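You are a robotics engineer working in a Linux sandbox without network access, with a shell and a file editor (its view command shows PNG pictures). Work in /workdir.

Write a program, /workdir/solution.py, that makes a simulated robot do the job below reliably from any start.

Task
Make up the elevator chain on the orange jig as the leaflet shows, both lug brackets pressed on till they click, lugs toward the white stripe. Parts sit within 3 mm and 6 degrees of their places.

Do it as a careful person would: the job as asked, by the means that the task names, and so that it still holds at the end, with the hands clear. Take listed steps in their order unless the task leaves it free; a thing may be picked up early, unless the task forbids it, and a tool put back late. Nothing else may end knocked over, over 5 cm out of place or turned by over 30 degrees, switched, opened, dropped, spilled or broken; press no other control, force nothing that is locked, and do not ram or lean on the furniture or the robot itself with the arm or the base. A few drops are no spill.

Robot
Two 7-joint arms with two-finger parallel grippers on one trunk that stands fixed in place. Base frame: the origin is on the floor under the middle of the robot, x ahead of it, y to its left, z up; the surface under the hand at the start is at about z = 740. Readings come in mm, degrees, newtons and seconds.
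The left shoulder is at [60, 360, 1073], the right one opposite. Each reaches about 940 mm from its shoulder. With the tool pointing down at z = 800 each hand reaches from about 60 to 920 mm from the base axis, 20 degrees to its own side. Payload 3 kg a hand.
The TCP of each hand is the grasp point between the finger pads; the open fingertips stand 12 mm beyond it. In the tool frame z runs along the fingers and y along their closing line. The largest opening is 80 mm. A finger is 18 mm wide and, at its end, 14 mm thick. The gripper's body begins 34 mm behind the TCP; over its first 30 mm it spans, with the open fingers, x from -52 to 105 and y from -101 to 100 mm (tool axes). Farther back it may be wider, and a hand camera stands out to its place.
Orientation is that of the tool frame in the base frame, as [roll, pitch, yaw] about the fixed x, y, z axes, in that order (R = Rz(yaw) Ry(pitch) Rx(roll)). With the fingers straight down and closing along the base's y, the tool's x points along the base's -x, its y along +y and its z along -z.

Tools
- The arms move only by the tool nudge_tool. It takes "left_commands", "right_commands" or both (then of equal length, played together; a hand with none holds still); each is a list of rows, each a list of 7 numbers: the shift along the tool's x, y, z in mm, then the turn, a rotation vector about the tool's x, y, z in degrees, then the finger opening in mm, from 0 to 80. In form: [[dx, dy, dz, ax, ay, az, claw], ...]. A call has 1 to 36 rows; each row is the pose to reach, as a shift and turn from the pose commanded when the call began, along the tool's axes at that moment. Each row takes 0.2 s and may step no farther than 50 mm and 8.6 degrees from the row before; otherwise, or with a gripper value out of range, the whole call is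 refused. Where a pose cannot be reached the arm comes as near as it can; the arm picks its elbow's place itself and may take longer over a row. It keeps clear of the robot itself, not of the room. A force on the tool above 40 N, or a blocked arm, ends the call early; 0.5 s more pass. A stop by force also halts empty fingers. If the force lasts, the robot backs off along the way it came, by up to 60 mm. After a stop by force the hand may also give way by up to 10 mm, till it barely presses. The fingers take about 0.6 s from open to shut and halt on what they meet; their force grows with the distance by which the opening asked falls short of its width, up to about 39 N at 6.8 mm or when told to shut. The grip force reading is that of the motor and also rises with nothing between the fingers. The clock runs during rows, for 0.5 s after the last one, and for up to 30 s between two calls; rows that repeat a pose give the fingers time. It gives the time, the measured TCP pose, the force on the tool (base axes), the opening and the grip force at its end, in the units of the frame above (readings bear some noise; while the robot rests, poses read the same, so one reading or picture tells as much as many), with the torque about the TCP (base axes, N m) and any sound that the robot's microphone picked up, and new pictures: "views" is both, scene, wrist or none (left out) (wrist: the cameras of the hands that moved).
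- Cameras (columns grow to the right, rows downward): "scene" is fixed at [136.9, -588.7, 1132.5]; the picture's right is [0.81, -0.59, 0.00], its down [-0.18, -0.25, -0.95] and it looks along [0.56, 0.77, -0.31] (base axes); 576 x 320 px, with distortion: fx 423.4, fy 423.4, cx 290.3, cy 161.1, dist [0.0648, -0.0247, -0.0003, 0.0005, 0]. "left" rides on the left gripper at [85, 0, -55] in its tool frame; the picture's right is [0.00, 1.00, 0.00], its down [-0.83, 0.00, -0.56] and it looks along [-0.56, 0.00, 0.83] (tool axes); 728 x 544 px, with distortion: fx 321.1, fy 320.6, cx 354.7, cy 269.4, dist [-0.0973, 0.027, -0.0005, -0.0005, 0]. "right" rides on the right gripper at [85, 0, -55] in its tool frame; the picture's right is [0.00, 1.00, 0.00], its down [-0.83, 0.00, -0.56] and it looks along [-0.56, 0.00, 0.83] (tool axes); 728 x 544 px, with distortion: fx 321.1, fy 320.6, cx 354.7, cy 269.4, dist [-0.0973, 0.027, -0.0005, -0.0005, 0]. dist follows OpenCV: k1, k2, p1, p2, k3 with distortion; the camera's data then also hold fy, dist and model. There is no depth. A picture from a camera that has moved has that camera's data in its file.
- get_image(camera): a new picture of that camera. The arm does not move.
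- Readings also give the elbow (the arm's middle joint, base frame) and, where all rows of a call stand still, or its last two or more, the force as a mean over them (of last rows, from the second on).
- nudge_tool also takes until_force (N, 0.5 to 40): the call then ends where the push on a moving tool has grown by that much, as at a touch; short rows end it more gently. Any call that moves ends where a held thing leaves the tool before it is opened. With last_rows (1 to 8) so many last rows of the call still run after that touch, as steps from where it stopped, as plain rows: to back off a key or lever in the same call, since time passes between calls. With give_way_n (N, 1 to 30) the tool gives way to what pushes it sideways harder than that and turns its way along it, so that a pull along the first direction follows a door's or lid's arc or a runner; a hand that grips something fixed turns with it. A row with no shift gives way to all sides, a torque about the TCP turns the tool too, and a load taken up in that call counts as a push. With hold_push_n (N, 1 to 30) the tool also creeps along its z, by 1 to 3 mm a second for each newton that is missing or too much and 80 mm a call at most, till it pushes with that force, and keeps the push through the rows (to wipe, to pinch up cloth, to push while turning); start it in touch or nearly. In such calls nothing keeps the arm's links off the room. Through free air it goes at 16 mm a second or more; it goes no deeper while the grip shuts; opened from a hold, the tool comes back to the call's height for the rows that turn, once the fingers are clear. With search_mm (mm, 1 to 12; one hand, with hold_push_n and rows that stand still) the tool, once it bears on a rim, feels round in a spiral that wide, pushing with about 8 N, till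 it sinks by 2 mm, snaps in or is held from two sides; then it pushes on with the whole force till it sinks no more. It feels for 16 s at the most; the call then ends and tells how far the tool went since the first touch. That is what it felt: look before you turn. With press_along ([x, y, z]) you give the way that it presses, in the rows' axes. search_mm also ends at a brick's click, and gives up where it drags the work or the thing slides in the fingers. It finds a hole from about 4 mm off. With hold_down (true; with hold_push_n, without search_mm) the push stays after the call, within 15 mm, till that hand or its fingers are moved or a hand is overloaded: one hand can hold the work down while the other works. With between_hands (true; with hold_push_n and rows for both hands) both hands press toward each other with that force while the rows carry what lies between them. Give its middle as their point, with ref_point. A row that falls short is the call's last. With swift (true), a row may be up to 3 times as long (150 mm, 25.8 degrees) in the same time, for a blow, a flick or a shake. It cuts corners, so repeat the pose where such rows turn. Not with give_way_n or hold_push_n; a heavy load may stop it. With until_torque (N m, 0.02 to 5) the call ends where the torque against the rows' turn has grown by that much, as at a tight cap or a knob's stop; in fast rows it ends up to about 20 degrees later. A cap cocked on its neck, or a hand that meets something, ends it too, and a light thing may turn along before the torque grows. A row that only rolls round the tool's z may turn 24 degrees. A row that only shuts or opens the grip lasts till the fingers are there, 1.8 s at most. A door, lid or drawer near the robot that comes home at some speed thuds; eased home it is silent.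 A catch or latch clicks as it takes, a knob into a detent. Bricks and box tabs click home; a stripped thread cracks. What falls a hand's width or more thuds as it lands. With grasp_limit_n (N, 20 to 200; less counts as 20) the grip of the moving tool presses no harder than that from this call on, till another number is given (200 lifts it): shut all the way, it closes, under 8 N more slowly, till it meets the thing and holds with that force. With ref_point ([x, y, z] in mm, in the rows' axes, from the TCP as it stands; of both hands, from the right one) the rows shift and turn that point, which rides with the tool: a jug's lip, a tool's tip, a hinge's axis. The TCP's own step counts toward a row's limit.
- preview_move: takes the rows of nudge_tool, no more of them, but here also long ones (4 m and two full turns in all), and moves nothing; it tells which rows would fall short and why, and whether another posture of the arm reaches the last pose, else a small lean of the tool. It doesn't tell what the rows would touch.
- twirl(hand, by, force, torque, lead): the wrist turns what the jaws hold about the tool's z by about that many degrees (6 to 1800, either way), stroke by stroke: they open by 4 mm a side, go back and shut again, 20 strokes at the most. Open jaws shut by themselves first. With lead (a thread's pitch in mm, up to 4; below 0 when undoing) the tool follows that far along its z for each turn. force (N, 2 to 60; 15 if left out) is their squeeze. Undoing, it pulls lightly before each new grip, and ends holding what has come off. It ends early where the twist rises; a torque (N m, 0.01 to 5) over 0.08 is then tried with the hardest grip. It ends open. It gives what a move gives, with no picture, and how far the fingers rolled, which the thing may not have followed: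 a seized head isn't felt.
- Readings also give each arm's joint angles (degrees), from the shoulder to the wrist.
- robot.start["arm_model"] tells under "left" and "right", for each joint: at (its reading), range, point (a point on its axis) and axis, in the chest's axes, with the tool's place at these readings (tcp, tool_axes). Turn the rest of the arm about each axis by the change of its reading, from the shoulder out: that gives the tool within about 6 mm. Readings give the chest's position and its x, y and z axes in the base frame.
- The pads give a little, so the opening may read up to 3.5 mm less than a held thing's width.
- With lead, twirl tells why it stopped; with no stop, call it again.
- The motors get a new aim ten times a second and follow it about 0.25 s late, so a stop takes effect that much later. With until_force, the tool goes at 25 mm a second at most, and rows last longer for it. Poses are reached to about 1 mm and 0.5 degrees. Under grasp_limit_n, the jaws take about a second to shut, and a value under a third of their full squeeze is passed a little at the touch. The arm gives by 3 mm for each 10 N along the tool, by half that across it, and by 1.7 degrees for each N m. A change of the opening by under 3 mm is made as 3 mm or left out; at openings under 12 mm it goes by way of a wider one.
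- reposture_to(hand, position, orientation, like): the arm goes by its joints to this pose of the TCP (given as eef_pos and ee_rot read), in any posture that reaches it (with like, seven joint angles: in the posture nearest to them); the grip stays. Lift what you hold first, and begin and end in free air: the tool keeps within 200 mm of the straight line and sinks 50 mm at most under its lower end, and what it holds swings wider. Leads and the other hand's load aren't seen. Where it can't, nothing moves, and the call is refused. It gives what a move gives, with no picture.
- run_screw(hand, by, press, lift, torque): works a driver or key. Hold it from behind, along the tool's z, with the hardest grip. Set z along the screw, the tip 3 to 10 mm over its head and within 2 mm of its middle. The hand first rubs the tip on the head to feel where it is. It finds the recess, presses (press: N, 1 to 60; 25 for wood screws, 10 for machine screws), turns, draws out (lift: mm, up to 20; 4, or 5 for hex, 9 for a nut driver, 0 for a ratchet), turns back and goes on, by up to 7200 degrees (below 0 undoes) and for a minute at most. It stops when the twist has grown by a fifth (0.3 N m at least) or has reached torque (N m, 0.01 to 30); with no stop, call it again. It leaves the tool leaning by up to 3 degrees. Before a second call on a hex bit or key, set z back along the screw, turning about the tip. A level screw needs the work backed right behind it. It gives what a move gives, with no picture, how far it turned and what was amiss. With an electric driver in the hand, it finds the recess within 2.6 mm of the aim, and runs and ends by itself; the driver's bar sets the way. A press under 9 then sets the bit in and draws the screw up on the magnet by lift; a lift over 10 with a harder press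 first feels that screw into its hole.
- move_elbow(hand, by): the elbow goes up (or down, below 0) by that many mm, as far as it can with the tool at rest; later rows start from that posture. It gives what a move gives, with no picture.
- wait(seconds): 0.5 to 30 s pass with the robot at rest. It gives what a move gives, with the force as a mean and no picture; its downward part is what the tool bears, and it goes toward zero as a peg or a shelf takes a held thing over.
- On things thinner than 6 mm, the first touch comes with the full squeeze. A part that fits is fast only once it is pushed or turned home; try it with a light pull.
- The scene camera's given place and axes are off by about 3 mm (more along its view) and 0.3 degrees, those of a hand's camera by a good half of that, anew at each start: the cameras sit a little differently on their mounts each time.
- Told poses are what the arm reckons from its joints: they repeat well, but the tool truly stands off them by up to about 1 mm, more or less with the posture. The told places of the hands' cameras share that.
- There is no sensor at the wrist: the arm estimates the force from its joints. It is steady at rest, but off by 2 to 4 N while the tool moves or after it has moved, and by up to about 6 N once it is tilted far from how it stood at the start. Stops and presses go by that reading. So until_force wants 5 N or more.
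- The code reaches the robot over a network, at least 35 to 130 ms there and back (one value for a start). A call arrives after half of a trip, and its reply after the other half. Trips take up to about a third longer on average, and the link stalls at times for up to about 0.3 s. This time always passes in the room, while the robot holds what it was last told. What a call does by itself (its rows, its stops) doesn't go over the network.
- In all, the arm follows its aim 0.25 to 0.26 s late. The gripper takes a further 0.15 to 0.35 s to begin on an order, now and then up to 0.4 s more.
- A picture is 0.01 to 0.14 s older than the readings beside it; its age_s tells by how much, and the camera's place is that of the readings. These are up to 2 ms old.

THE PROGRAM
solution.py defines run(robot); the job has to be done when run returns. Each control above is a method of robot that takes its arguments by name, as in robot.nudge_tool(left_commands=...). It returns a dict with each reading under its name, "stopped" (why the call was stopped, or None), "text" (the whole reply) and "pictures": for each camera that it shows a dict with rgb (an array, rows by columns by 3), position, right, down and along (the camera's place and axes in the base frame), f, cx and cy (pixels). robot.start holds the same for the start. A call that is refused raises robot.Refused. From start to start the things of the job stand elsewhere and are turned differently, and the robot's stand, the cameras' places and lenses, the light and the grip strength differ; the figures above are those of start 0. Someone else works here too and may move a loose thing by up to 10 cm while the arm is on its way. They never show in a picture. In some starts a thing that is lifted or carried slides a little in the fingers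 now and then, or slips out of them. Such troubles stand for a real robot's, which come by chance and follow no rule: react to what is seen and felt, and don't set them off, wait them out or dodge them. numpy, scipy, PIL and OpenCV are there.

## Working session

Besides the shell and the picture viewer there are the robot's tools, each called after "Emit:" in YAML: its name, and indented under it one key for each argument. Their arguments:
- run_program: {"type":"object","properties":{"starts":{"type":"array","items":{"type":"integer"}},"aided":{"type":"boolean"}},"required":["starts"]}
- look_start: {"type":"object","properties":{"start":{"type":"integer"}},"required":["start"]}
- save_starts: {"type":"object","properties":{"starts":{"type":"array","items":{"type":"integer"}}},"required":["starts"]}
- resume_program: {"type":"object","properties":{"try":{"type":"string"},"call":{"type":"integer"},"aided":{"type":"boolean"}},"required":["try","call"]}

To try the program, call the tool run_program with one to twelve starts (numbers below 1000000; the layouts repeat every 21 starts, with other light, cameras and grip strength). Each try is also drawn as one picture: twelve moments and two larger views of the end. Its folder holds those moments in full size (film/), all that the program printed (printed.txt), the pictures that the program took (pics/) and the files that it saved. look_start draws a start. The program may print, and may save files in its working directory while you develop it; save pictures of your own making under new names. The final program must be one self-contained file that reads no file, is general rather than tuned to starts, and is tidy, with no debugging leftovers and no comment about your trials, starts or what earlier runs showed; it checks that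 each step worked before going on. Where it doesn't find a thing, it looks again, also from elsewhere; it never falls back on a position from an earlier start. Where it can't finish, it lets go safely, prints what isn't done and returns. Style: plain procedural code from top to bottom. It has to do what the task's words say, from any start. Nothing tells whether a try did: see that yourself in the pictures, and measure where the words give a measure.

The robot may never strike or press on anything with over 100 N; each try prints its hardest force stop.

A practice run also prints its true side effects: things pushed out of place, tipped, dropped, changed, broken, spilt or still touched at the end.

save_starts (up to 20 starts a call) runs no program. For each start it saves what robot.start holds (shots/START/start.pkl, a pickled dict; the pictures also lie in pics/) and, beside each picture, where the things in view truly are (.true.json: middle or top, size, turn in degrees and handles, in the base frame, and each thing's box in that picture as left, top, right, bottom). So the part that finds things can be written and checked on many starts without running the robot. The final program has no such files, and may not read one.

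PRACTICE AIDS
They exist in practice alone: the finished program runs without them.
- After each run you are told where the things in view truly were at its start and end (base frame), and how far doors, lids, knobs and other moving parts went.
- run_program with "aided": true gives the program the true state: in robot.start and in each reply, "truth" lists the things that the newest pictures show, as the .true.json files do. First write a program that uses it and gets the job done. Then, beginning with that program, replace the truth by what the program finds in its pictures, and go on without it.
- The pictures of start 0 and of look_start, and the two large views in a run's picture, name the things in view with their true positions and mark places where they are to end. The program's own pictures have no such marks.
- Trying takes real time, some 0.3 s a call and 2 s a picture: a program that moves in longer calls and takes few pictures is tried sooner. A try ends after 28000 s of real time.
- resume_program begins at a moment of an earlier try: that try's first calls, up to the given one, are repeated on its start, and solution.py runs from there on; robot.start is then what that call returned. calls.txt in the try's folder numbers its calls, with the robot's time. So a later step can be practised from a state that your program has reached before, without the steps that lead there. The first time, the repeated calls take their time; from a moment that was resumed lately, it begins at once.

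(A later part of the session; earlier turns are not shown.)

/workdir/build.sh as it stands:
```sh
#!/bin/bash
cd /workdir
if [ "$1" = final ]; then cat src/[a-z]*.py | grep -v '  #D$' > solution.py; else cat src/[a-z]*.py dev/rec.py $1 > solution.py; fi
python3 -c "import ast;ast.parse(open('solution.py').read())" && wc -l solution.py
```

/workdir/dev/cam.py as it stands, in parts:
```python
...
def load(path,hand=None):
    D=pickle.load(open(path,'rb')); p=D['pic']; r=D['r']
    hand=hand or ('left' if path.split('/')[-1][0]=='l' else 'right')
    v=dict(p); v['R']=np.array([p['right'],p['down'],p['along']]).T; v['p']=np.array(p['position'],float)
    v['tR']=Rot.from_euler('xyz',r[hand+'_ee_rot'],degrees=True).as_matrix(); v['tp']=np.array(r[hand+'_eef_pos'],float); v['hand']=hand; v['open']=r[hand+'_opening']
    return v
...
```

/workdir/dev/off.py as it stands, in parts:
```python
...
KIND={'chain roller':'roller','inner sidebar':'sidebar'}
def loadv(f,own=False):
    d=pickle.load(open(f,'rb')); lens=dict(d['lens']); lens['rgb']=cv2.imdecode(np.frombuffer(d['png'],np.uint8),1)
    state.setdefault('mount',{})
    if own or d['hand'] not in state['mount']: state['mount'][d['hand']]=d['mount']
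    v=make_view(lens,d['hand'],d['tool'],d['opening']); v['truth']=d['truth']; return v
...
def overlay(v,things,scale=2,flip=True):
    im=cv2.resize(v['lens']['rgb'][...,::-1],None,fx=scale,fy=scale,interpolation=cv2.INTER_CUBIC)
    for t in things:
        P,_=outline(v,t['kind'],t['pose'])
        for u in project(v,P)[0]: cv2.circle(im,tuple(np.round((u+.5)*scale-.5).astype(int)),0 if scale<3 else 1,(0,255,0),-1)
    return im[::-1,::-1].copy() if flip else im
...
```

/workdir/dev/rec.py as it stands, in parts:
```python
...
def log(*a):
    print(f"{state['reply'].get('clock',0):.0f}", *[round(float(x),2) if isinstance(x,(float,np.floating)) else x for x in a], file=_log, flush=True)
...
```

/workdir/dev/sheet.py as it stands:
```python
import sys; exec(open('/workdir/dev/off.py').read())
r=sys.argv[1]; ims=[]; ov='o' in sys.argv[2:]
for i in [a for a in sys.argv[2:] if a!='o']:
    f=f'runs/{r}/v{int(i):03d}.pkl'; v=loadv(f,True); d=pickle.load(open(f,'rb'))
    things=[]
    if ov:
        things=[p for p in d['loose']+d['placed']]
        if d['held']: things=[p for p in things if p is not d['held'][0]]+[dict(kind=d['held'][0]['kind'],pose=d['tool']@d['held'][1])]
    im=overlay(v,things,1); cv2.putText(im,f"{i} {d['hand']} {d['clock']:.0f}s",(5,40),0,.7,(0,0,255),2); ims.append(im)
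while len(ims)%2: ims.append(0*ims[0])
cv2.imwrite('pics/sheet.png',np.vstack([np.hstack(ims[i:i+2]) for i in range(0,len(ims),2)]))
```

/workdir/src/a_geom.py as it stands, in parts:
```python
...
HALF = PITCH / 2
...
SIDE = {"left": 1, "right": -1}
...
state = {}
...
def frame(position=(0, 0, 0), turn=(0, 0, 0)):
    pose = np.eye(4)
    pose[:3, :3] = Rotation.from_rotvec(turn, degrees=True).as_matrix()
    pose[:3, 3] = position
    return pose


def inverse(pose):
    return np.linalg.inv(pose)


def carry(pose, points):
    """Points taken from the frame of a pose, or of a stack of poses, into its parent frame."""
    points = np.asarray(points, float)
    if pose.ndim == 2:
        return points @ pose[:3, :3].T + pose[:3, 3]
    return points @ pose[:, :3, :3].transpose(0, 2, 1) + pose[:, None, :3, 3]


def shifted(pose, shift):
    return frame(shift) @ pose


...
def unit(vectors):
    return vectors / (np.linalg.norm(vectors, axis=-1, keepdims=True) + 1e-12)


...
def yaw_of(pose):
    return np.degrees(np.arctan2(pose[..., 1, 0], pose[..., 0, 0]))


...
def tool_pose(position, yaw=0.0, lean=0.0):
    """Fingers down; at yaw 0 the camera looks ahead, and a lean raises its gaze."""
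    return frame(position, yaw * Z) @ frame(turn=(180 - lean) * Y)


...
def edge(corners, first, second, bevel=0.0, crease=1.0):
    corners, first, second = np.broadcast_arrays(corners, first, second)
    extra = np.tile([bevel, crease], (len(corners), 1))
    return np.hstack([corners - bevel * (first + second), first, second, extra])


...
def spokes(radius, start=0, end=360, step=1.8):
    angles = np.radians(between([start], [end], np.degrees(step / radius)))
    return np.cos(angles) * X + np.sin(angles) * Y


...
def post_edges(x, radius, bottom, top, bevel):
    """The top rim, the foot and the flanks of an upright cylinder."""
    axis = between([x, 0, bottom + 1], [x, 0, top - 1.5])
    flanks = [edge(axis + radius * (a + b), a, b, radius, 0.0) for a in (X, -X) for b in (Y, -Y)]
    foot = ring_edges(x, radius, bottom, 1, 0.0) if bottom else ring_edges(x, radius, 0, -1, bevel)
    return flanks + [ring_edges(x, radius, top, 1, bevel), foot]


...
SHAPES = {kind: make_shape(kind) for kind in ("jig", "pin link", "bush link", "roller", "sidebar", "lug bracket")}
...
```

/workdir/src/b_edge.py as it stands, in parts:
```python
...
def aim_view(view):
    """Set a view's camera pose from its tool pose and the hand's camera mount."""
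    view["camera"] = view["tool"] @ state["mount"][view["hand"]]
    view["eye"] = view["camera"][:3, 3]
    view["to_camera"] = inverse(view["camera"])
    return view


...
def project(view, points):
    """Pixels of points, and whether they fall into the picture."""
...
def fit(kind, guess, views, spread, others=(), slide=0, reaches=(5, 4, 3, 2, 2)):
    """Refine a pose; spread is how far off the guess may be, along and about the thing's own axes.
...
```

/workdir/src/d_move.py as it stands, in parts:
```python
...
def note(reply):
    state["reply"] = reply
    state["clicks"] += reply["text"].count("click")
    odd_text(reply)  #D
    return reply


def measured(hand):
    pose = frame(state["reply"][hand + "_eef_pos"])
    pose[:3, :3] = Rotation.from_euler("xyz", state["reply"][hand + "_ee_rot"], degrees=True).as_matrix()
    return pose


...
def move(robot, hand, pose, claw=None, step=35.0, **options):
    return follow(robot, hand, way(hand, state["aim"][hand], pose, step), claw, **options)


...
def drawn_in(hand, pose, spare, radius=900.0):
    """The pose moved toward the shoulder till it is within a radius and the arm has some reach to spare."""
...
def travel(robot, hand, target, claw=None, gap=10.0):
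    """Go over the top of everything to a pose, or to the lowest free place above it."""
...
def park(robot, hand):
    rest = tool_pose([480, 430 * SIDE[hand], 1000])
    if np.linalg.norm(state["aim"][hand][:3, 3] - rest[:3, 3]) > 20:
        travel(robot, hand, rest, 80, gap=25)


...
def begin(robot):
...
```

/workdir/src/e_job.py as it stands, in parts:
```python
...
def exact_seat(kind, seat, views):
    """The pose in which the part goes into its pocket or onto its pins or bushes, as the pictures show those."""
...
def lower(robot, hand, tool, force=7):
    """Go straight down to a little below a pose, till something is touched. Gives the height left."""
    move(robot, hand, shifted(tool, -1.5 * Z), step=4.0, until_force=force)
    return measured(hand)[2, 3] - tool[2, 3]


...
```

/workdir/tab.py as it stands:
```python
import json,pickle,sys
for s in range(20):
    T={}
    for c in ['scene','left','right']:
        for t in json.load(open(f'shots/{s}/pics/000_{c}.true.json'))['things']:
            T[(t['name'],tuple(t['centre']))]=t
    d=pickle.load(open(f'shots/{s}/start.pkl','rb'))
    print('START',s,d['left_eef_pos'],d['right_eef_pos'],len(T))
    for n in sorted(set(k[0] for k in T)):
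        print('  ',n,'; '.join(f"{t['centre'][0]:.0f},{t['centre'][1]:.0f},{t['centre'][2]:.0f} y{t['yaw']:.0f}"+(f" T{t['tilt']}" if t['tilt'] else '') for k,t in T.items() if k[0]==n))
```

```bash
cd /workdir; awk '$1>=370 && $1<=440' runs/009_start3/log.txt | grep -v TEXT | cut -c1-200 | head -20; awk '$1>=262 && $1<=283' runs/009_start5/log.txt | grep -v TEXT | cut -c1-120; grep -E "view|^4[01]" runs/009_start5/log.txt | awk '$1>=398 && $1<=420' | grep -v TEXT | cut -c1-100; grep view runs/009_start1/log.txt | tail -12 | tr '\n' ' '; echo;  grep view runs/009_start4/log.txt | awk '$1>195 && $1<236' | tr '\n' ' '
```

```text
370 view 57
370 in hand [ 0.47  0.07 -0.5 ] [-0.   -0.36  0.  ] 0.75 222
370 bearer bush link [ 0.16 -0.74 -0.1 ] 0.04 0.68 482
375 lowered roller 0.31 [0.5  0.13 0.31] [-2.4, 3.8, 4.0] stretch 664.87
378 view 58
378 measure roller [769.52 197.86 774.69] y50.3 t0.9 moved [-0.06 -0.12  0.66] 0.83 106 TRUTH [770.0, 198.0, 783.0] y-74.0 t0 d[-0.57 -0.25  0.68]
378 seated? True 0.66
378 CHECKPOINT 6 real 739
378 PLAN roller [619.55 214.73 754.  ] y2.4 t0.0 -> [769.87 135.18 774.02] left 0 39.7 59.7 0.0 True
387 view 59
389 view 60
389 measure roller [619.05 214.89 753.65] y5.7 t1.5 moved [-0.49  0.15 -0.35] 0.75 280 TRUTH [620.0, 215.0, 763.0] y-90.0 t0 d[-0.74 -0.01 -0.35]
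394 stop left stopped in row 2 (left hand): the force on the tool passed its limit at 42 N (the readings are from after the stop); the commanded pose is now the measured one False [  1.83   3.24 -16. 
394 down [  1.83   3.24 -16.  ] stretch 499.91
399 view 61
401 view 62
404 view 63
406 view 64
409 view 65
418 view 66
262 view 42
262 measure bush link [771.14 267.68 769.42] y90.5 t0.2 moved [ 0.23  0.18 -0.65] 0.75 230 TRUTH [771.0, 267.0, 784.0] y
262 seated? True 0.74
262 CHECKPOINT 3 real 518
262 PLAN bush link [656.9  245.15 754.  ] y21.4 t0.0 -> [770.64 139.52 770.04] left 0 29.0 49.0 0.0 True
273 view 43
275 view 44
275 measure bush link [657.41 245.9  754.76] y21.3 t0.6 moved [0.5  0.75 0.76] 0.73 533 TRUTH [656.0, 245.0, 768.0] y21.
281 down [ 0.13 -0.33 -0.7 ] stretch 529.8
282 stop left stopped in row 1 (left hand): the force on the tool passed its limit at 40 N (the readings are from after 
282 grip 32.3 0.1 [0.0, 0.8, 0.2]
398 view 61
400 view 62
400 in hand [-0.41  0.2   0.55] [ 0.01  1.35 -1.86] 0.55 220
400 bearer jig [ 0.79 -0.93  0.4 ] -0.22 0.79 461
400 bearer pin link [0.92 0.01 0.33] -0.12 0.63 313
405 stop left stopped in row 9 (left hand): touch False [ -2.28   0.28 -14.4 ] [-1.0, 0.3, 0.1]
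405 lowered bush link 13.08 [ 0.16 -0.01 13.08] [-1.0, 0.3, 0.1] stretch 670.06
412 push 8 {'search_mm': 3} [768.6  45.4 799.5] [2.3, 0.8, -0.6] [-0.1, 0.9, 6.17]
414 stop left stopped in row 3 (left hand): touch False [ -1.71   0.08 -12.17] [1.1, 0.0, 0.9]
414 left 10.78
415 view 63
417 view 64
417 in hand [-0.18 -0.17 -0.48] [ 1.21 -0.87  0.44] 0.5 224
417 bearer jig [ 0.84 -0.9   0.44] -0.26 0.81 477
417 bearer pin link [-0.2  -0.08  0.19] -0.2 0.6 322
670 view 89 673 view 90 675 view 91 714 view 92 716 view 93 719 view 94 721 view 95 724 view 96 732 view 97 735 view 98 737 view 99 740 view 100 
205 view 31 208 view 32 210 view 33 213 view 34 216 view 35 226 view 36 229 view 37 232 view 38 234 view 39 
```

```bash
cd /workdir; export OMP_NUM_THREADS=1; python3 dev/sheet.py 009_start3 59 60 o && cp pics/sheet.png pics/a.png; python3 dev/sheet.py 009_start5 44 62 o; python3 -c "
import cv2,numpy as np
cv2.imwrite('pics/sheet.png',np.vstack([cv2.imread('pics/a.png'),cv2.imread('pics/sheet.png')]))"; awk '$1>=395 && $1<=480' runs/009_start3/log.txt | grep -E "survey|PLAN|measure" | cut -c1-300
```

```text
426 survey [('rol', 560, -111, 751, 35, 0.78), ('rol', 559, 161, 751, 33, 0.75), ('rol', 842, 41, 754, 0, 0.75), ('rol', 620, 5, 754, 0, 0.72), ('rol', 661, 180, 754, 0, 0.69), ('sid', 690, -100, 766, 0, 0.75), ('sid', 648, -230, 766, 0, 0.75), ('sid', 704, -230, 766, 0, 0.72), ('lug', 763, -230, 76
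426 PLAN roller [660.58 180.39 754.  ] y-1.8 t0.0 -> [769.87 135.18 774.02] left 0 39.7 59.7 0.0 True
454 measure roller [660.24 180.3  754.08] y2.9 t1.1 moved [-0.34 -0.1   0.08] 0.69 279 TRUTH [661.0, 180.0, 763.0] y-92.0 t0 d[-0.61  0.38  0.07]
477 measure roller [769.47 134.44 774.28] y-159.3 t1.0 moved [-0.61 -0.27  0.26] 0.76 122 TRUTH [770.0, 134.0, 783.0] y105.0 t0 d[-0.65  0.33  0.28]
477 PLAN roller [558.96 160.66 750.76] y2.3 t33.3 -> [769.94  71.68 774.01] left -10 39.7 59.7 0.81 True
```

View /workdir/pics/sheet.png

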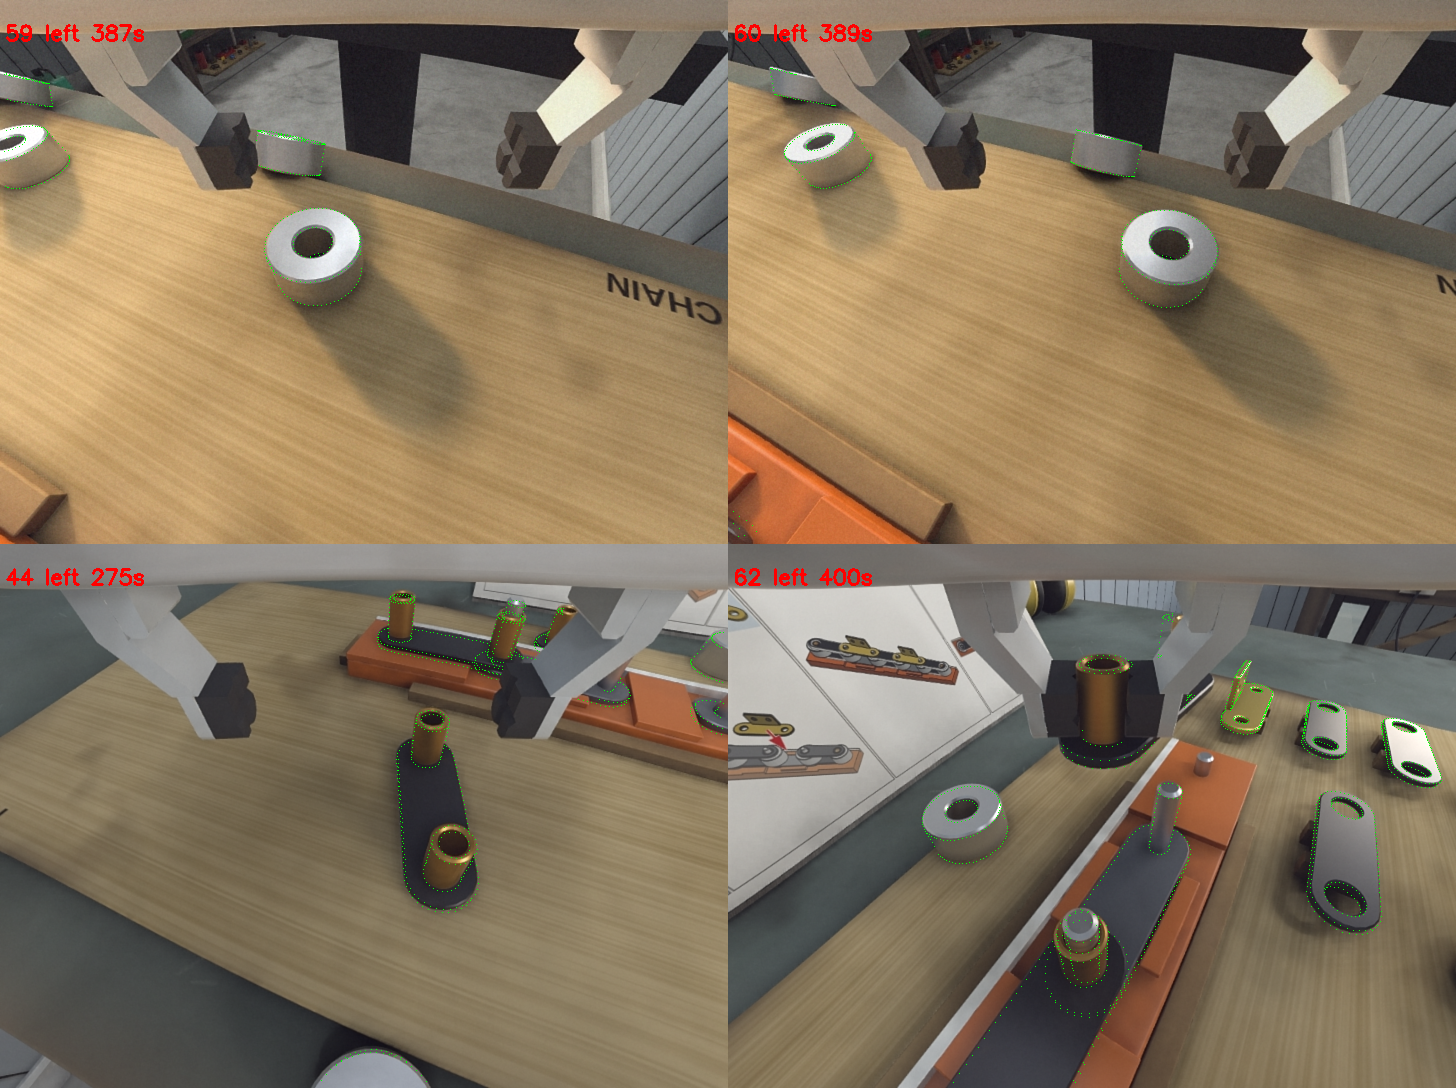

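```bash
cd /workdir; cp -r src /workdir/dev/src_009; cat > dev/exp1.py <<'E'

def J(tag,h):
    r=state['reply']; log(tag,h,np.round(measured(h)[:3,3]),np.round(r[h+'_joint angles']).astype(int),np.round(r[h+'_elbow']).astype(int))
def odd_text(r): pass
def sw(robot,hand,number,verbose=False):
    for k, y in enumerate({'left':(480, 360, 240, 120, 0),'right':(-40,-160,-280,-400)}[hand]):
        x = 720 + (-55, 55, 0)[(k + number) % (2 if number < 2 else 3)]
        travel(robot, hand, drawn_in(hand,tool_pose([x, y + 40 * (number % 3 == 1), 940], -90 * SIDE[hand], -15),8), 80)
        if verbose: J('sweep',hand)
def run(robot):
    begin(robot); h='left'; J('start',h)
    park(robot,'right'); J('park','right')
    sw(robot,h,0,True); park(robot,h); J('park',h)
    sw(robot,h,1); J('sw',h); park(robot,h); J('park',h)
    for yaw in (90,-120,60,-100):
        travel(robot,h,tool_pose([560,300,850],yaw)); J('near',h)
        travel(robot,h,drawn_in(h,tool_pose([770,0,850],-yaw),8)); J('far',h)
    park(robot,h); J('park',h)
    travel(robot,h,tool_pose([680,250,930],0)); J('mid',h)
    r=note(robot.move_elbow(hand=h,by=200)); J('elbow',h); log([l for l in r['text'].split('\n') if not l.startswith(('left_','right_','chest'))])
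    r=note(robot.move_elbow(hand=h,by=200)); J('elbow',h); log([l for l in r['text'].split('\n') if not l.startswith(('left_','right_','chest'))])
    park(robot,h); J('park',h)
    sw(robot,h,1); park(robot,h); J('park',h)
    r=note(robot.reposture_to(hand=h,position=[480,430,1000],orientation=[180,0,180],like=[-10,0,0,130,0,50,-10])); J('repost',h); log([l for l in r['text'].split('\n') if not l.startswith(('left_','right_','chest'))])
    state['aim'][h]=measured(h)
    sw(robot,h,0,True)
    # pressing on the bare board
    tool=tool_pose([715,10,754+12],-90)
    travel(robot,h,shifted(tool,60*Z),0)
    for tilt in (0,.1,.2,.3):
        move(robot,h,shifted(tool,6*Z)); left=lower(robot,h,tool); p0=measured(h)[:3,3]; f0=state['reply'][h+'_ft_force']
        out=unit((tool[:3,3]-[60,360,0])*[1,1,0])
        down=(measured(h)[:3,:3].T@unit(-Z-tilt*out)).tolist()
        note(robot.nudge_tool(left_commands=[[0,0,0,0,0,0,0]]*18,hold_push_n=30,press_along=down)); state['aim'][h]=measured(h)
        log('press',tilt,left,f0,measured(h)[:3,3]-p0,state['reply'][h+'_ft_force'],state['reply'][h+'_mean force'],state['reply'][h+'_wrist_torque'])
        move(robot,h,shifted(tool,20*Z))
E
./build.sh dev/exp1.py; python3 tab.py 2>/dev/null | sed -n 1,3p
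```

```text
1324 solution.py
START 0 [591.4, 263.1, 1061.6] [547.1, -197.1, 1084.1] 16
   bush link 571,362,768 y-128; 698,462,765 y-49 T17; 544,38,754 y93
   chain roller 855,94,763 y143; 551,185,757 y102 T29; 699,249,763 y-61; 845,-40,763 y95; 554,-118,758 y103 T33; 602,-35,763 y119
```

Emit:
run_program:
  starts: [8]
  aided: true

```text
start 8: the program ran to its end; ended at 168 s after 57 calls; force stops 0; side effects: chain board is still touched; picture: runs/010_start8/film.png
truly, at the start (base frame, mm): pin link middle [864.0, 324.0, 773.0], turned 15.0 degrees; pin link middle [862.0, 137.0, 773.0], turned 6.0 degrees; bush link middle [727.0, 348.0, 768.0], turned -146.0 degrees; inner sidebar middle [704.0, -280.0, 768.0], turned -90.0 degrees; bush link middle [652.0, 260.0, 768.0], turned -90.0 degrees; inner sidebar middle [648.0, -280.0, 768.0], turned -90.0 degrees; bush link middle [550.0, 291.0, 760.0], turned 90.0 degrees; inner sidebar middle [690.0, -150.0, 768.0], turned -90.0 degrees; chain roller middle [556.0, 18.0, 759.0], turned -78.0 degrees; chain roller middle [542.0, 95.0, 749.0], turned -53.0 degrees; chain roller middle [557.0, -174.0, 759.0], turned -18.0 degrees; chain roller middle [865.0, 44.0, 763.0], turned -84.0 degrees; chain roller middle [840.0, -135.0, 763.0], turned -49.0 degrees; chain roller middle [549.0, -264.0, 757.0], turned -140.0 degrees; lug bracket middle [825.0, -280.0, 781.0], turned -90.0 degrees; lug bracket middle [763.0, -280.0, 781.0], turned -90.0 degrees
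truly, at the end (base frame, mm): pin link middle [864.0, 324.0, 773.0], turned 15.0 degrees; pin link middle [862.0, 137.0, 773.0], turned 6.0 degrees; bush link middle [727.0, 348.0, 768.0], turned -146.0 degrees; inner sidebar middle [704.0, -280.0, 768.0], turned -90.0 degrees; bush link middle [652.0, 260.0, 768.0], turned -90.0 degrees; inner sidebar middle [648.0, -280.0, 768.0], turned -90.0 degrees; bush link middle [550.0, 291.0, 760.0], turned 90.0 degrees; inner sidebar middle [690.0, -150.0, 768.0], turned -90.0 degrees; chain roller middle [556.0, 18.0, 759.0], turned -78.0 degrees; chain roller middle [542.0, 95.0, 749.0], turned -53.0 degrees; chain roller middle [557.0, -174.0, 759.0], turned -18.0 degrees; chain roller middle [865.0, 44.0, 763.0], turned -84.0 degrees; chain roller middle [840.0, -135.0, 763.0], turned -49.0 degrees; chain roller middle [549.0, -264.0, 757.0], turned -140.0 degrees; lug bracket middle [825.0, -280.0, 781.0], turned -90.0 degrees; lug bracket middle [763.0, -280.0, 781.0], turned -90.0 degrees
```

```bash
cd /workdir; cut -c1-220 runs/010_start8/log.txt
```

```text
0 start left [604. 315. 998.] [  5   5   0 124   0  51   5] [ 167  351 1381]
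3 park right [ 480. -430. 1000.] [ -3 -16  -7 147  -2  48  -8] [  54 -369 1399]
8 sweep left [664. 480. 940.] [ -7  20  -1 113 -20  47 -84] [ 243  385 1343]
10 sweep left [775. 360. 941.] [  2  38   2  84 -19  61 -77] [ 318  350 1273]
12 sweep left [665. 240. 940.] [  9  22   6 108 -20  56 -63] [ 253  320 1334]
15 sweep left [775. 120. 940.] [ 18  51   7  59 -19  77 -62] [ 340  259 1207]
17 sweep left [664.   1. 940.] [ 27  41  10  77 -20  72 -48] [ 293  227 1260]
22 park left [ 480.  430. 1000.] [  0 -16 -10 147  -4  49  -7] [  54  374 1399]
37 sw left [761.  47. 940.] [ 26  58   2  47 -15  82 -59] [ 338  218 1170]
42 park left [479. 430. 999.] [  8 -16 -17 147  -6  48  -4] [  50  386 1398]
46 near left [560. 300. 850.] [ 15  15  -8 137   5  28  93] [ 220  329 1356]
52 far left [771.   0. 850.] [ 17  68  23  46 -22  69 -56] [ 359  238 1122]
56 near left [559. 300. 850.] [-28  18  33 136 -20  30 -99] [ 226  398 1352]
62 far left [770.  -0. 850.] [   9   73   42   44  -42   74 -201] [ 367  253 1108]
72 near left [560. 300. 850.] [  9  15  -2 137   1  28  66] [ 221  338 1356]
76 far left [770.   0. 849.] [ 18  67  19  46 -19  69 -27] [ 357  234 1123]
81 near left [560. 299. 850.] [-27  18  32 136 -19  29 -79] [ 226  395 1352]
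88 far left [770.  -1. 850.] [ 38  69 -26  45  26  70 119] [ 334  188 1119]
93 park left [480. 431. 999.] [ 32 -20 -41 146 -17  50   3] [  46  433 1391]
96 mid left [680. 250. 929.] [ 40  27 -32 108  19  50  -2] [ 246  263 1323]
97 elbow left [680. 250. 930.] [ 28  24 -20 108  11  49   3] [ 251  289 1328]
97 ['clock: 97.4', 'left hand out of reach, approached as far as the arm can: row 1']
98 elbow left [680. 250. 930.] [ 28  24 -20 108  11  49   3] [ 251  289 1328]
98 ['clock: 98.3', 'left hand out of reach, approached as far as the arm can: row 1']
102 park left [ 481.  430. 1001.] [ 19 -17 -28 146 -11  50  -1] [  49  405 1396]
120 park left [479. 430. 999.] [ 26 -19 -36 147 -14  50   2] [  46  421 1394]
122 repost left [ 480.  430. 1000.] [-13 -16   4 147   1  48 -10] [  56  353 1399]
122 ['clock: 122.4']
127 sweep left [665. 480. 940.] [-12  20   4 113 -22  47 -83] [ 242  394 1342]
129 sweep left [775. 359. 940.] [ -2  38   7  83 -22  62 -76] [ 319  360 1272]
132 sweep left [665. 240. 940.] [  5  23  11 107 -22  56 -62] [ 255  328 1333]
134 sweep left [776. 120. 939.] [ 16  52  11  59 -23  77 -61] [ 343  264 1204]
137 sweep left [666.  -0. 940.] [ 24  42  14  76 -22  73 -46] [ 298  232 1256]
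146 press 0 -0.3 [-1.4, 0.8, 0.8] [ 0.4 -0.2  0. ] [-14.2, 6.7, 29.8] [-13.76, 6.73, 27.93] [0.27, 0.32, 0.1]
149 stop left stopped in row 2 (left hand): touch False [ 0.   0.4 -1.4] [-0.2, -0.5, -0.6]
153 press 0.1 -0.1 [-0.2, -0.5, -0.6] [0.1 0.  0. ] [-10.6, 5.9, 31.9] [-9.61, 5.41, 28.69] [0.22, 0.24, 0.09]
156 stop left stopped in row 2 (left hand): touch False [ 0.2 -0.2 -1.4] [-0.4, 1.9, -1.5]
160 press 0.2 -0.1 [-0.4, 1.9, -1.5] [ 0.  -0.1 -0.1] [-6.3, 5.2, 31.1] [-4.32, 3.83, 28.58] [-0.06, 0.15, 0.12]
163 stop left stopped in row 2 (left hand): touch False [ 2.2 -3.  -1.5] [-2.6, 1.0, 1.9]
167 press 0.3 0.0 [-2.6, 1.0, 1.9] [-0.2  0.   0. ] [-2.1, 0.5, 31.9] [-2.17, 0.76, 28.71] [0.26, 0.11, 0.15]
```

```bash
cd /workdir; cat > dev/t_hand.py <<'E'
exec(open('/workdir/dev/off.py').read())
rows=[]
for r in sorted(glob.glob('runs/009_start*')):
    F=sorted(glob.glob(r+'/v*.pkl')); D=[]
    L=[l.split() for l in open(r+'/log.txt') if ' TEXT ' not in l]
    for i,w in enumerate(L):
        if w[1]=='PLAN': plan=w; first=True
        if w[1]=='in' and L[i-1][1]=='view' and L[i-2][1]=='view' and first:
            first=False
            ids=[int(L[i-2][2]),int(L[i-1][2])]
            ds=[pickle.load(open(F[k],'rb')) for k in ids]; V=[loadv(F[k],True) for k in ids]
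            part,inside=ds[0]['held']; kind=part['kind']
            own=[aim_view(dict(v,tool=np.eye(4))) for v in V]
            est={'none':inside}
            est['A'],q,c=fit(kind,inside,own,(2,2,2,5,5,5),slide=10)
            est['B']=fit(kind,inside,own,(1,1,.03,.1,.1,1),slide=4)[0]
            est['C']=fit(kind,inside,own,(.1,.1,.03,.1,.1,.2),slide=4)[0]
            state['placed']=ds[0]['placed']; state['jig']=ds[0]['jig']
            goal=np.array(' '.join(plan).split('-> [')[1].split(']')[0].split(),float)
            seat=frame(goal,-90*Z)
            for v in V: v['held']=[dict(kind=kind,pose=v['tool']@est['A'])]
            g=exact_seat(kind,seat,V)
            def tr(d,k,c):
                T=[t for t in d['truth'] if KIND.get(t['name'],t['name'])==k]
                if not T: return None
                t=min(T,key=lambda t:np.linalg.norm(c-t['centre'])); return t if np.linalg.norm(c-t['centre'])<6 else None
            E={}
            for n,e in est.items():
                es=[]
                for d in ds:
                    c=carry(d['tool']@e,SHAPES[kind]['middle']); t=tr(d,kind,c)
                    if t: es.append(np.r_[c-t['centre'],(yaw_of(d['tool']@e)-t['yaw']+90)%180-90])
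                if es: E[n]=np.mean(es,0)
            below={"roller":"bush link","sidebar":"bush link","lug bracket":"pin link"}.get(kind); eb=None
            if below:
                p=min([p for p in state['placed'] if p['kind']==below],key=lambda p:np.linalg.norm(p['pose'][:2,3]-goal[:2]))
                t=tr(ds[0],below,carry(p['pose'],SHAPES[below]['middle']))
                if t:
                    c=np.array(t['centre'][:2],float)
                    if kind=='roller':
                        u=np.array([np.cos(np.radians(t['yaw'])),np.sin(np.radians(t['yaw']))]); c=c+HALF*u*np.sign(u@(goal[:2]-c))
                    eb=g[:2,3]-c
            low=next(w2 for w2 in L[i:] if w2[1]=='lowered'); left=float(' '.join(low).split(' [')[0].split()[-1])
            if len(E)==4: rows.append(dict(run=r[9:],t=w[0],kind=kind,width=plan[-4],lean=plan[-5],E=E,eb=eb,R=ds[0]['tool'][:3,:3],left=left))
pickle.dump(rows,open('dev/hand.pk','wb'))
E
cat > dev/t_hand2.py <<'E'
import pickle,numpy as np
np.set_printoptions(precision=2,suppress=True,linewidth=200)
rows=pickle.load(open('/workdir/dev/hand.pk','rb'))
def tl(r,e):
    y=r['R'][:2,1]; y=y/np.linalg.norm(y); return np.array([e[:2]@[-y[1],y[0]],e[:2]@y])
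for key in sorted({(r['kind'],r['width']) for r in rows}):
    R=[r for r in rows if (r['kind'],r['width'])==key]; print(key,len(R))
    for n in ('none','A','B','C'):
        e=np.array([np.r_[tl(r,r['E'][n]),r['E'][n][2:]] for r in R]); s=f"  {n:5s} mean {e.mean(0)} sd {e.std(0)}"
        b=np.array([tl(r,r['E'][n][:2]-r['eb']) for r in R if r['eb'] is not None])
        if len(b): s+=f" rel mean {b.mean(0)} sd {b.std(0)} max {np.linalg.norm(b,axis=1).max():.2f}"
        print(s)
    b=np.array([tl(r,r['eb']) for r in R if r['eb'] is not None])
    if len(b): print('  bearer',b.mean(0),b.std(0))
for r in rows:
    if r['left']>3 and r['kind']=='roller' and r['eb'] is not None: print(r['run'],r['t'],r['left'],{n:tl(r,r['E'][n][:2]-r['eb']) for n in r['E']},'bearer',tl(r,r['eb']))
E
export OMP_NUM_THREADS=1; time python3 dev/t_hand.py && python3 dev/t_hand2.py
```

```text
('bush link', '15.0') 18
  none  mean [-0.27  0.18 -0.31  0.37] sd [0.68 0.56 0.47 1.2 ]
  A     mean [-0.1   0.06  0.05 -0.03] sd [0.73 0.54 0.5  0.82]
  B     mean [-0.5   0.11 -0.3   0.18] sd [0.6  0.55 0.47 0.94]
  C     mean [-0.34  0.15 -0.3   0.34] sd [0.62 0.53 0.47 1.09]
('bush link', '29.0') 16
  none  mean [ 0.09  0.1  -0.33 -0.06] sd [0.34 0.39 0.3  0.1 ]
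  A     mean [ 0.28  0.08  0.05 -0.08] sd [0.27 0.33 0.21 0.13]
  B     mean [-0.27  0.06 -0.32 -0.06] sd [0.42 0.32 0.29 0.15]
  C     mean [-0.02  0.07 -0.31 -0.06] sd [0.34 0.3  0.29 0.12]
('lug bracket', '4.0') 6
  none  mean [ 0.6  -0.01 -0.41 -0.03] sd [0.42 0.47 0.26 0.22] rel mean [-0.01  0.09] sd [0.36 0.65] max 1.05
  A     mean [ 0.6   0.09 -0.14  0.08] sd [0.38 0.31 0.44 0.35] rel mean [-0.    0.18] sd [0.31 0.49] max 0.89
  B     mean [ 0.5   0.14 -0.41  0.16] sd [0.32 0.27 0.26 0.36] rel mean [-0.11  0.24] sd [0.3  0.46] max 0.86
  C     mean [ 0.58  0.06 -0.41 -0.02] sd [0.4  0.39 0.26 0.15] rel mean [-0.03  0.16] sd [0.34 0.57] max 0.94
  bearer [ 0.61 -0.09] [0.28 0.23]
('lug bracket', '44.0') 2
  none  mean [-0.02  0.14 -0.27  0.07] sd [0.55 0.2  0.22 0.14] rel mean [-0.03  0.1 ] sd [0.62 0.31] max 0.77
  A     mean [ 0.47  0.6   0.38 -1.12] sd [0.34 0.04 0.2  0.59] rel mean [0.46 0.56] sd [0.42 0.07] max 1.00
  B     mean [-0.3  -0.15 -0.27 -0.12] sd [0.23 0.31 0.23 0.32] rel mean [-0.31 -0.19] sd [0.31 0.42] max 0.67
  C     mean [-0.11  0.09 -0.25 -0.01] sd [0.43 0.19 0.25 0.16] rel mean [-0.12  0.05] sd [0.5 0.3] max 0.71
  bearer [0.01 0.04] [0.08 0.11]
('pin link', '73.0') 19
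  none  mean [ 0.03 -0.07 -0.62 -0.05] sd [0.49 0.46 0.29 0.19]
  A     mean [ 0.2  -0.03 -0.26 -0.08] sd [0.38 0.43 0.26 0.2 ]
  B     mean [-0.2  -0.04 -0.61 -0.14] sd [0.5  0.41 0.29 0.17]
  C     mean [-0.08 -0.06 -0.6  -0.08] sd [0.47 0.42 0.28 0.19]
('pin link', '9.5') 5
  none  mean [ 0.25 -0.3  -0.86  0.36] sd [0.33 0.35 0.19 0.67]
  A     mean [ 0.51 -0.09 -0.54  0.46] sd [0.25 0.28 0.42 0.48]
  B     mean [ 0.05 -0.12 -0.85  0.18] sd [0.3  0.38 0.19 0.4 ]
  C     mean [ 0.21 -0.24 -0.84  0.27] sd [0.29 0.28 0.19 0.5 ]
('roller', '39.7') 45
  none  mean [-0.1  -0.04 -0.4   7.54] sd [ 0.52  0.41  0.39 54.73] rel mean [-0.25 -0.11] sd [0.51 0.46] max 1.34
  A     mean [-0.42  0.09 -0.15  7.54] sd [ 0.68  0.29  0.46 54.73] rel mean [-0.57  0.01] sd [0.7  0.35] max 2.00
  B     mean [-0.61  0.1  -0.39  7.54] sd [ 0.7   0.28  0.39 54.73] rel mean [-0.77  0.02] sd [0.68 0.36] max 2.50
  C     mean [-0.22  0.02 -0.38  7.54] sd [ 0.54  0.35  0.39 54.73] rel mean [-0.37 -0.06] sd [0.51 0.41] max 1.47
  bearer [0.15 0.08] [0.43 0.38]
('sidebar', '29.0') 12
  none  mean [ 0.18 -0.19 -0.08 -0.  ] sd [0.38 0.34 0.19 0.16] rel mean [-0.03 -0.25] sd [0.56 0.39] max 1.20
  A     mean [ 0.21 -0.16  0.18 -0.15] sd [0.39 0.32 0.3  0.21] rel mean [-0.   -0.22] sd [0.54 0.33] max 1.17
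  B     mean [-0.14 -0.16 -0.08 -0.15] sd [0.56 0.32 0.19 0.18] rel mean [-0.35 -0.23] sd [0.67 0.33] max 1.65
  C     mean [ 0.12 -0.17 -0.07 -0.09] sd [0.36 0.31 0.19 0.2 ] rel mean [-0.1  -0.23] sd [0.55 0.33] max 1.13
  bearer [0.21 0.07] [0.48 0.34]
start11 305 21.48 {'none': array([0.55, 0.73]), 'A': array([-0.46, -0.04]), 'B': array([-0.67,  0.01]), 'C': array([0.45, 0.74])} bearer [-0.16 -0.21]
start11 564 20.53 {'none': array([ 0.24, -0.25]), 'A': array([ 0.99, -0.19]), 'B': array([-0.81,  0.03]), 'C': array([ 0.07, -0.17])} bearer [ 0.13 -0.18]
start11 842 19.96 {'none': array([-1.02, -0.65]), 'A': array([-0.69, -0.52]), 'B': array([-1.21, -0.52]), 'C': array([-1.04, -0.6 ])} bearer [-0.21  0.25]
start13 531 36.98 {'none': array([-0.52, -0.3 ]), 'A': array([-0.96, -0.46]), 'B': array([-1.86, -0.49]), 'C': array([-0.62, -0.37])} bearer [-0.21  0.61]
start13 685 36.7 {'none': array([-1.04, -0.56]), 'A': array([-1.4 ,  0.03]), 'B': array([-2.24,  0.01]), 'C': array([-1.14, -0.5 ])} bearer [0.19 0.28]
start13 846 38.8 {'none': array([-0.77, -0.69]), 'A': array([-0.76, -0.24]), 'B': array([-1.24, -0.29]), 'C': array([-0.84, -0.57])} bearer [-0.09  0.24]
start15 273 22.06 {'none': array([-0.19,  0.43]), 'A': array([-0.97,  0.37]), 'B': array([-1.09,  0.37]), 'C': array([-0.31,  0.42])} bearer [-0.36  0.2 ]
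start3 498 21.66 {'none': array([-0.73,  0.34]), 'A': array([-0.93,  0.43]), 'B': array([-0.99,  0.44]), 'C': array([-0.89,  0.38])} bearer [ 0.   -0.64]
start8 648 20.34 {'none': array([-0.49, -0.01]), 'A': array([0.55, 0.6 ]), 'B': array([-1.57,  0.92]), 'C': array([-0.62,  0.07])} bearer [ 0.52 -0.61]
start8 943 19.25 {'none': array([ 0.3 , -0.98]), 'A': array([-0.17, -0.08]), 'B': array([-0.06, -0.07]), 'C': array([ 0.17, -0.8 ])} bearer [0.28 0.27]
real	0m21.779s
user	0m21.145s
sys	0m0.501s
```

```bash
cd /workdir; cat > dev/t_zoom.py <<'E'
exec(open('/workdir/dev/off.py').read())
ims=[]
for r,t in (('13',685),('3',498),('15',273),('0',418)):
    L=[l.split() for l in open(f'runs/009_start{r}/log.txt')]
    k=[int(w[2]) for w in L if w[1]=='view' and int(w[0])<=t][-1]
    f=f'runs/009_start{r}/v{k:03d}.pkl'; d=pickle.load(open(f,'rb')); v=loadv(f,True); part,inside=d['held']
    own=aim_view(dict(v,tool=np.eye(4)))
    e=fit('roller',inside,[own],(2,2,2,5,5,5),slide=10)[0]
    im=overlay(own,[dict(kind='roller',pose=e)],3,False); u=project(own,carry(e,[[0,0,9]]))[0][0]*3
    x,y=int(u[0]),int(u[1]); ims.append(im[y-230:y+230,x-280:x+280][::-1,::-1])
cv2.imwrite('pics/sheet.png',np.vstack([np.hstack(ims[:2]),np.hstack(ims[2:])]))
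E
python3 dev/t_zoom.py
```

```text
(no output)
```

View /workdir/pics/sheet.png

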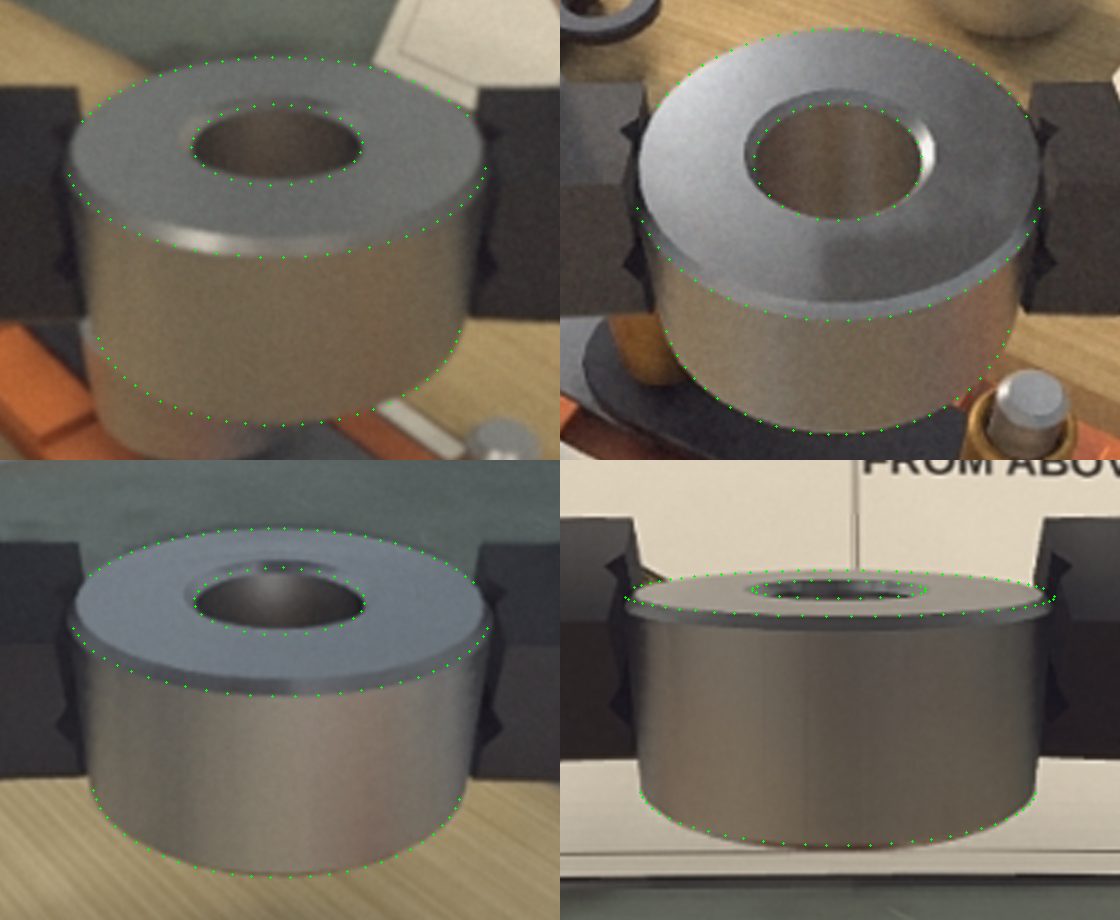

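```bash
cd /workdir; cat > dev/t_cham.py <<'E'
exec(open('/workdir/dev/off.py').read())
def roller(R,B,C,H=18.0,CB=None):
    CB=CB or C
    rows=post_edges(0,R,0,H,0)[:4]
    for r,out,c in ((R,1,C),(B,-1,CB)):
        for z,up in ((0,-1),(H,1)):
            w=spokes(r,step=2.2); slope=unit(up*Z+out*w)
            rows+=[edge((r-out*c)*w+z*Z,up*Z,slope),edge(r*w+(z-up*c)*Z,slope,out*w)]
    SHAPES['roller'].update(edges=np.vstack(rows),posts=[(0,R-.4,0.2,H-.2)],holes=[(0,B+.4)])
data=[]
for r in sorted(glob.glob('runs/009_start*')):
    F=sorted(glob.glob(r+'/v*.pkl'))
    L=[l.split() for l in open(r+'/log.txt') if ' TEXT ' not in l]
    for i,w in enumerate(L):
        if w[1]=='PLAN': plan=w; first=True
        if w[1]=='in' and L[i-1][1]=='view' and L[i-2][1]=='view' and first and plan[2]=='roller':
            first=False; ids=[int(L[i-2][2]),int(L[i-1][2])]
            ds=[pickle.load(open(F[k],'rb')) for k in ids]; V=[aim_view(dict(loadv(F[k],True),tool=np.eye(4))) for k in ids]
            T=[]
            for d in ds:
                c=carry(d['tool']@d['held'][1],SHAPES['roller']['middle']); t=min(d['truth'],key=lambda t:np.linalg.norm(c-t['centre']))
                T.append(carry(inverse(d['tool']),np.array(t['centre'],float)))
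            data.append((V,ds[0]['held'][1],np.mean(T,0),ds[0]['tool']))
def ev(tag):
    E=[];Q=[];D=[]
    for V,ins,t,tool in data:
        e,q,c=fit('roller',ins,V,(2,2,2,5,5,5),slide=10); Q.append(q)
        y=tool[:3,1]; Rm=np.array([np.cross(Z,y),y,Z])@tool[:3,:3]
        E.append(Rm@(carry(e,9*Z)-t)); D.append(Rm@(carry(e,9*Z)-carry(ins,9*Z)))
    print(tag,'err',np.mean(E,0),np.std(E,0),'vs prior',np.mean(D,0),np.std(D,0),'max',np.abs(D).max(0),'q',np.mean(Q).round(3),np.min(Q).round(2),flush=True)
ev('old')
for a in ((20,7.9,1.3),(19.8,7.9,1.3),(20,7.9,1.0),(20,7.9,1.5),(20,7.7,1.3),(20,8.1,1.3),(19.85,7.8,1.2),(19.85,7.8,1.2,17.8)):
    roller(*a); ev(a)
E
export OMP_NUM_THREADS=1; python3 dev/t_cham.py
```

```text
old err [-0.42  0.09 -0.15] [0.68 0.29 0.46] vs prior [-0.32  0.12  0.25] [0.58 0.33 0.44] max [2.37 0.9  1.44] q 0.688 0.54
(20, 7.9, 1.3) err [0.73 0.1  1.27] [0.67 0.28 0.37] vs prior [0.83 0.14 1.67] [0.67 0.34 0.38] max [3.   0.97 2.7 ] q 0.603 0.5
(19.8, 7.9, 1.3) err [1.49 0.1  1.77] [0.71 0.29 0.4 ] vs prior [1.59 0.14 2.17] [0.76 0.34 0.43] max [3.37 0.99 3.18] q 0.592 0.47
(20, 7.9, 1.0) err [0.19 0.08 0.77] [0.88 0.31 0.41] vs prior [0.29 0.12 1.17] [0.84 0.35 0.4 ] max [4.15 1.   2.19] q 0.711 0.51
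(20, 7.9, 1.5) err [1.53 0.1  1.78] [0.91 0.29 0.53] vs prior [1.63 0.14 2.18] [0.92 0.34 0.55] max [3.71 0.98 3.18] q 0.506 0.4
(20, 7.7, 1.3) err [0.85 0.1  1.31] [0.72 0.29 0.37] vs prior [0.95 0.13 1.71] [0.71 0.34 0.39] max [3.   0.98 2.74] q 0.606 0.48
(20, 8.1, 1.3) err [0.67 0.1  1.22] [0.7  0.29 0.44] vs prior [0.77 0.14 1.62] [0.67 0.35 0.44] max [3.02 0.97 2.71] q 0.566 0.46
(19.85, 7.8, 1.2) err [1.06 0.09 1.45] [0.82 0.31 0.34] vs prior [1.16 0.12 1.84] [0.86 0.34 0.36] max [4.93 0.99 2.83] q 0.682 0.57
(19.85, 7.8, 1.2, 17.8) err [0.86 0.1  1.57] [0.63 0.28 0.43] vs prior [0.96 0.14 1.97] [0.62 0.34 0.43] max [3.4  0.99 2.93] q 0.672 0.49
```

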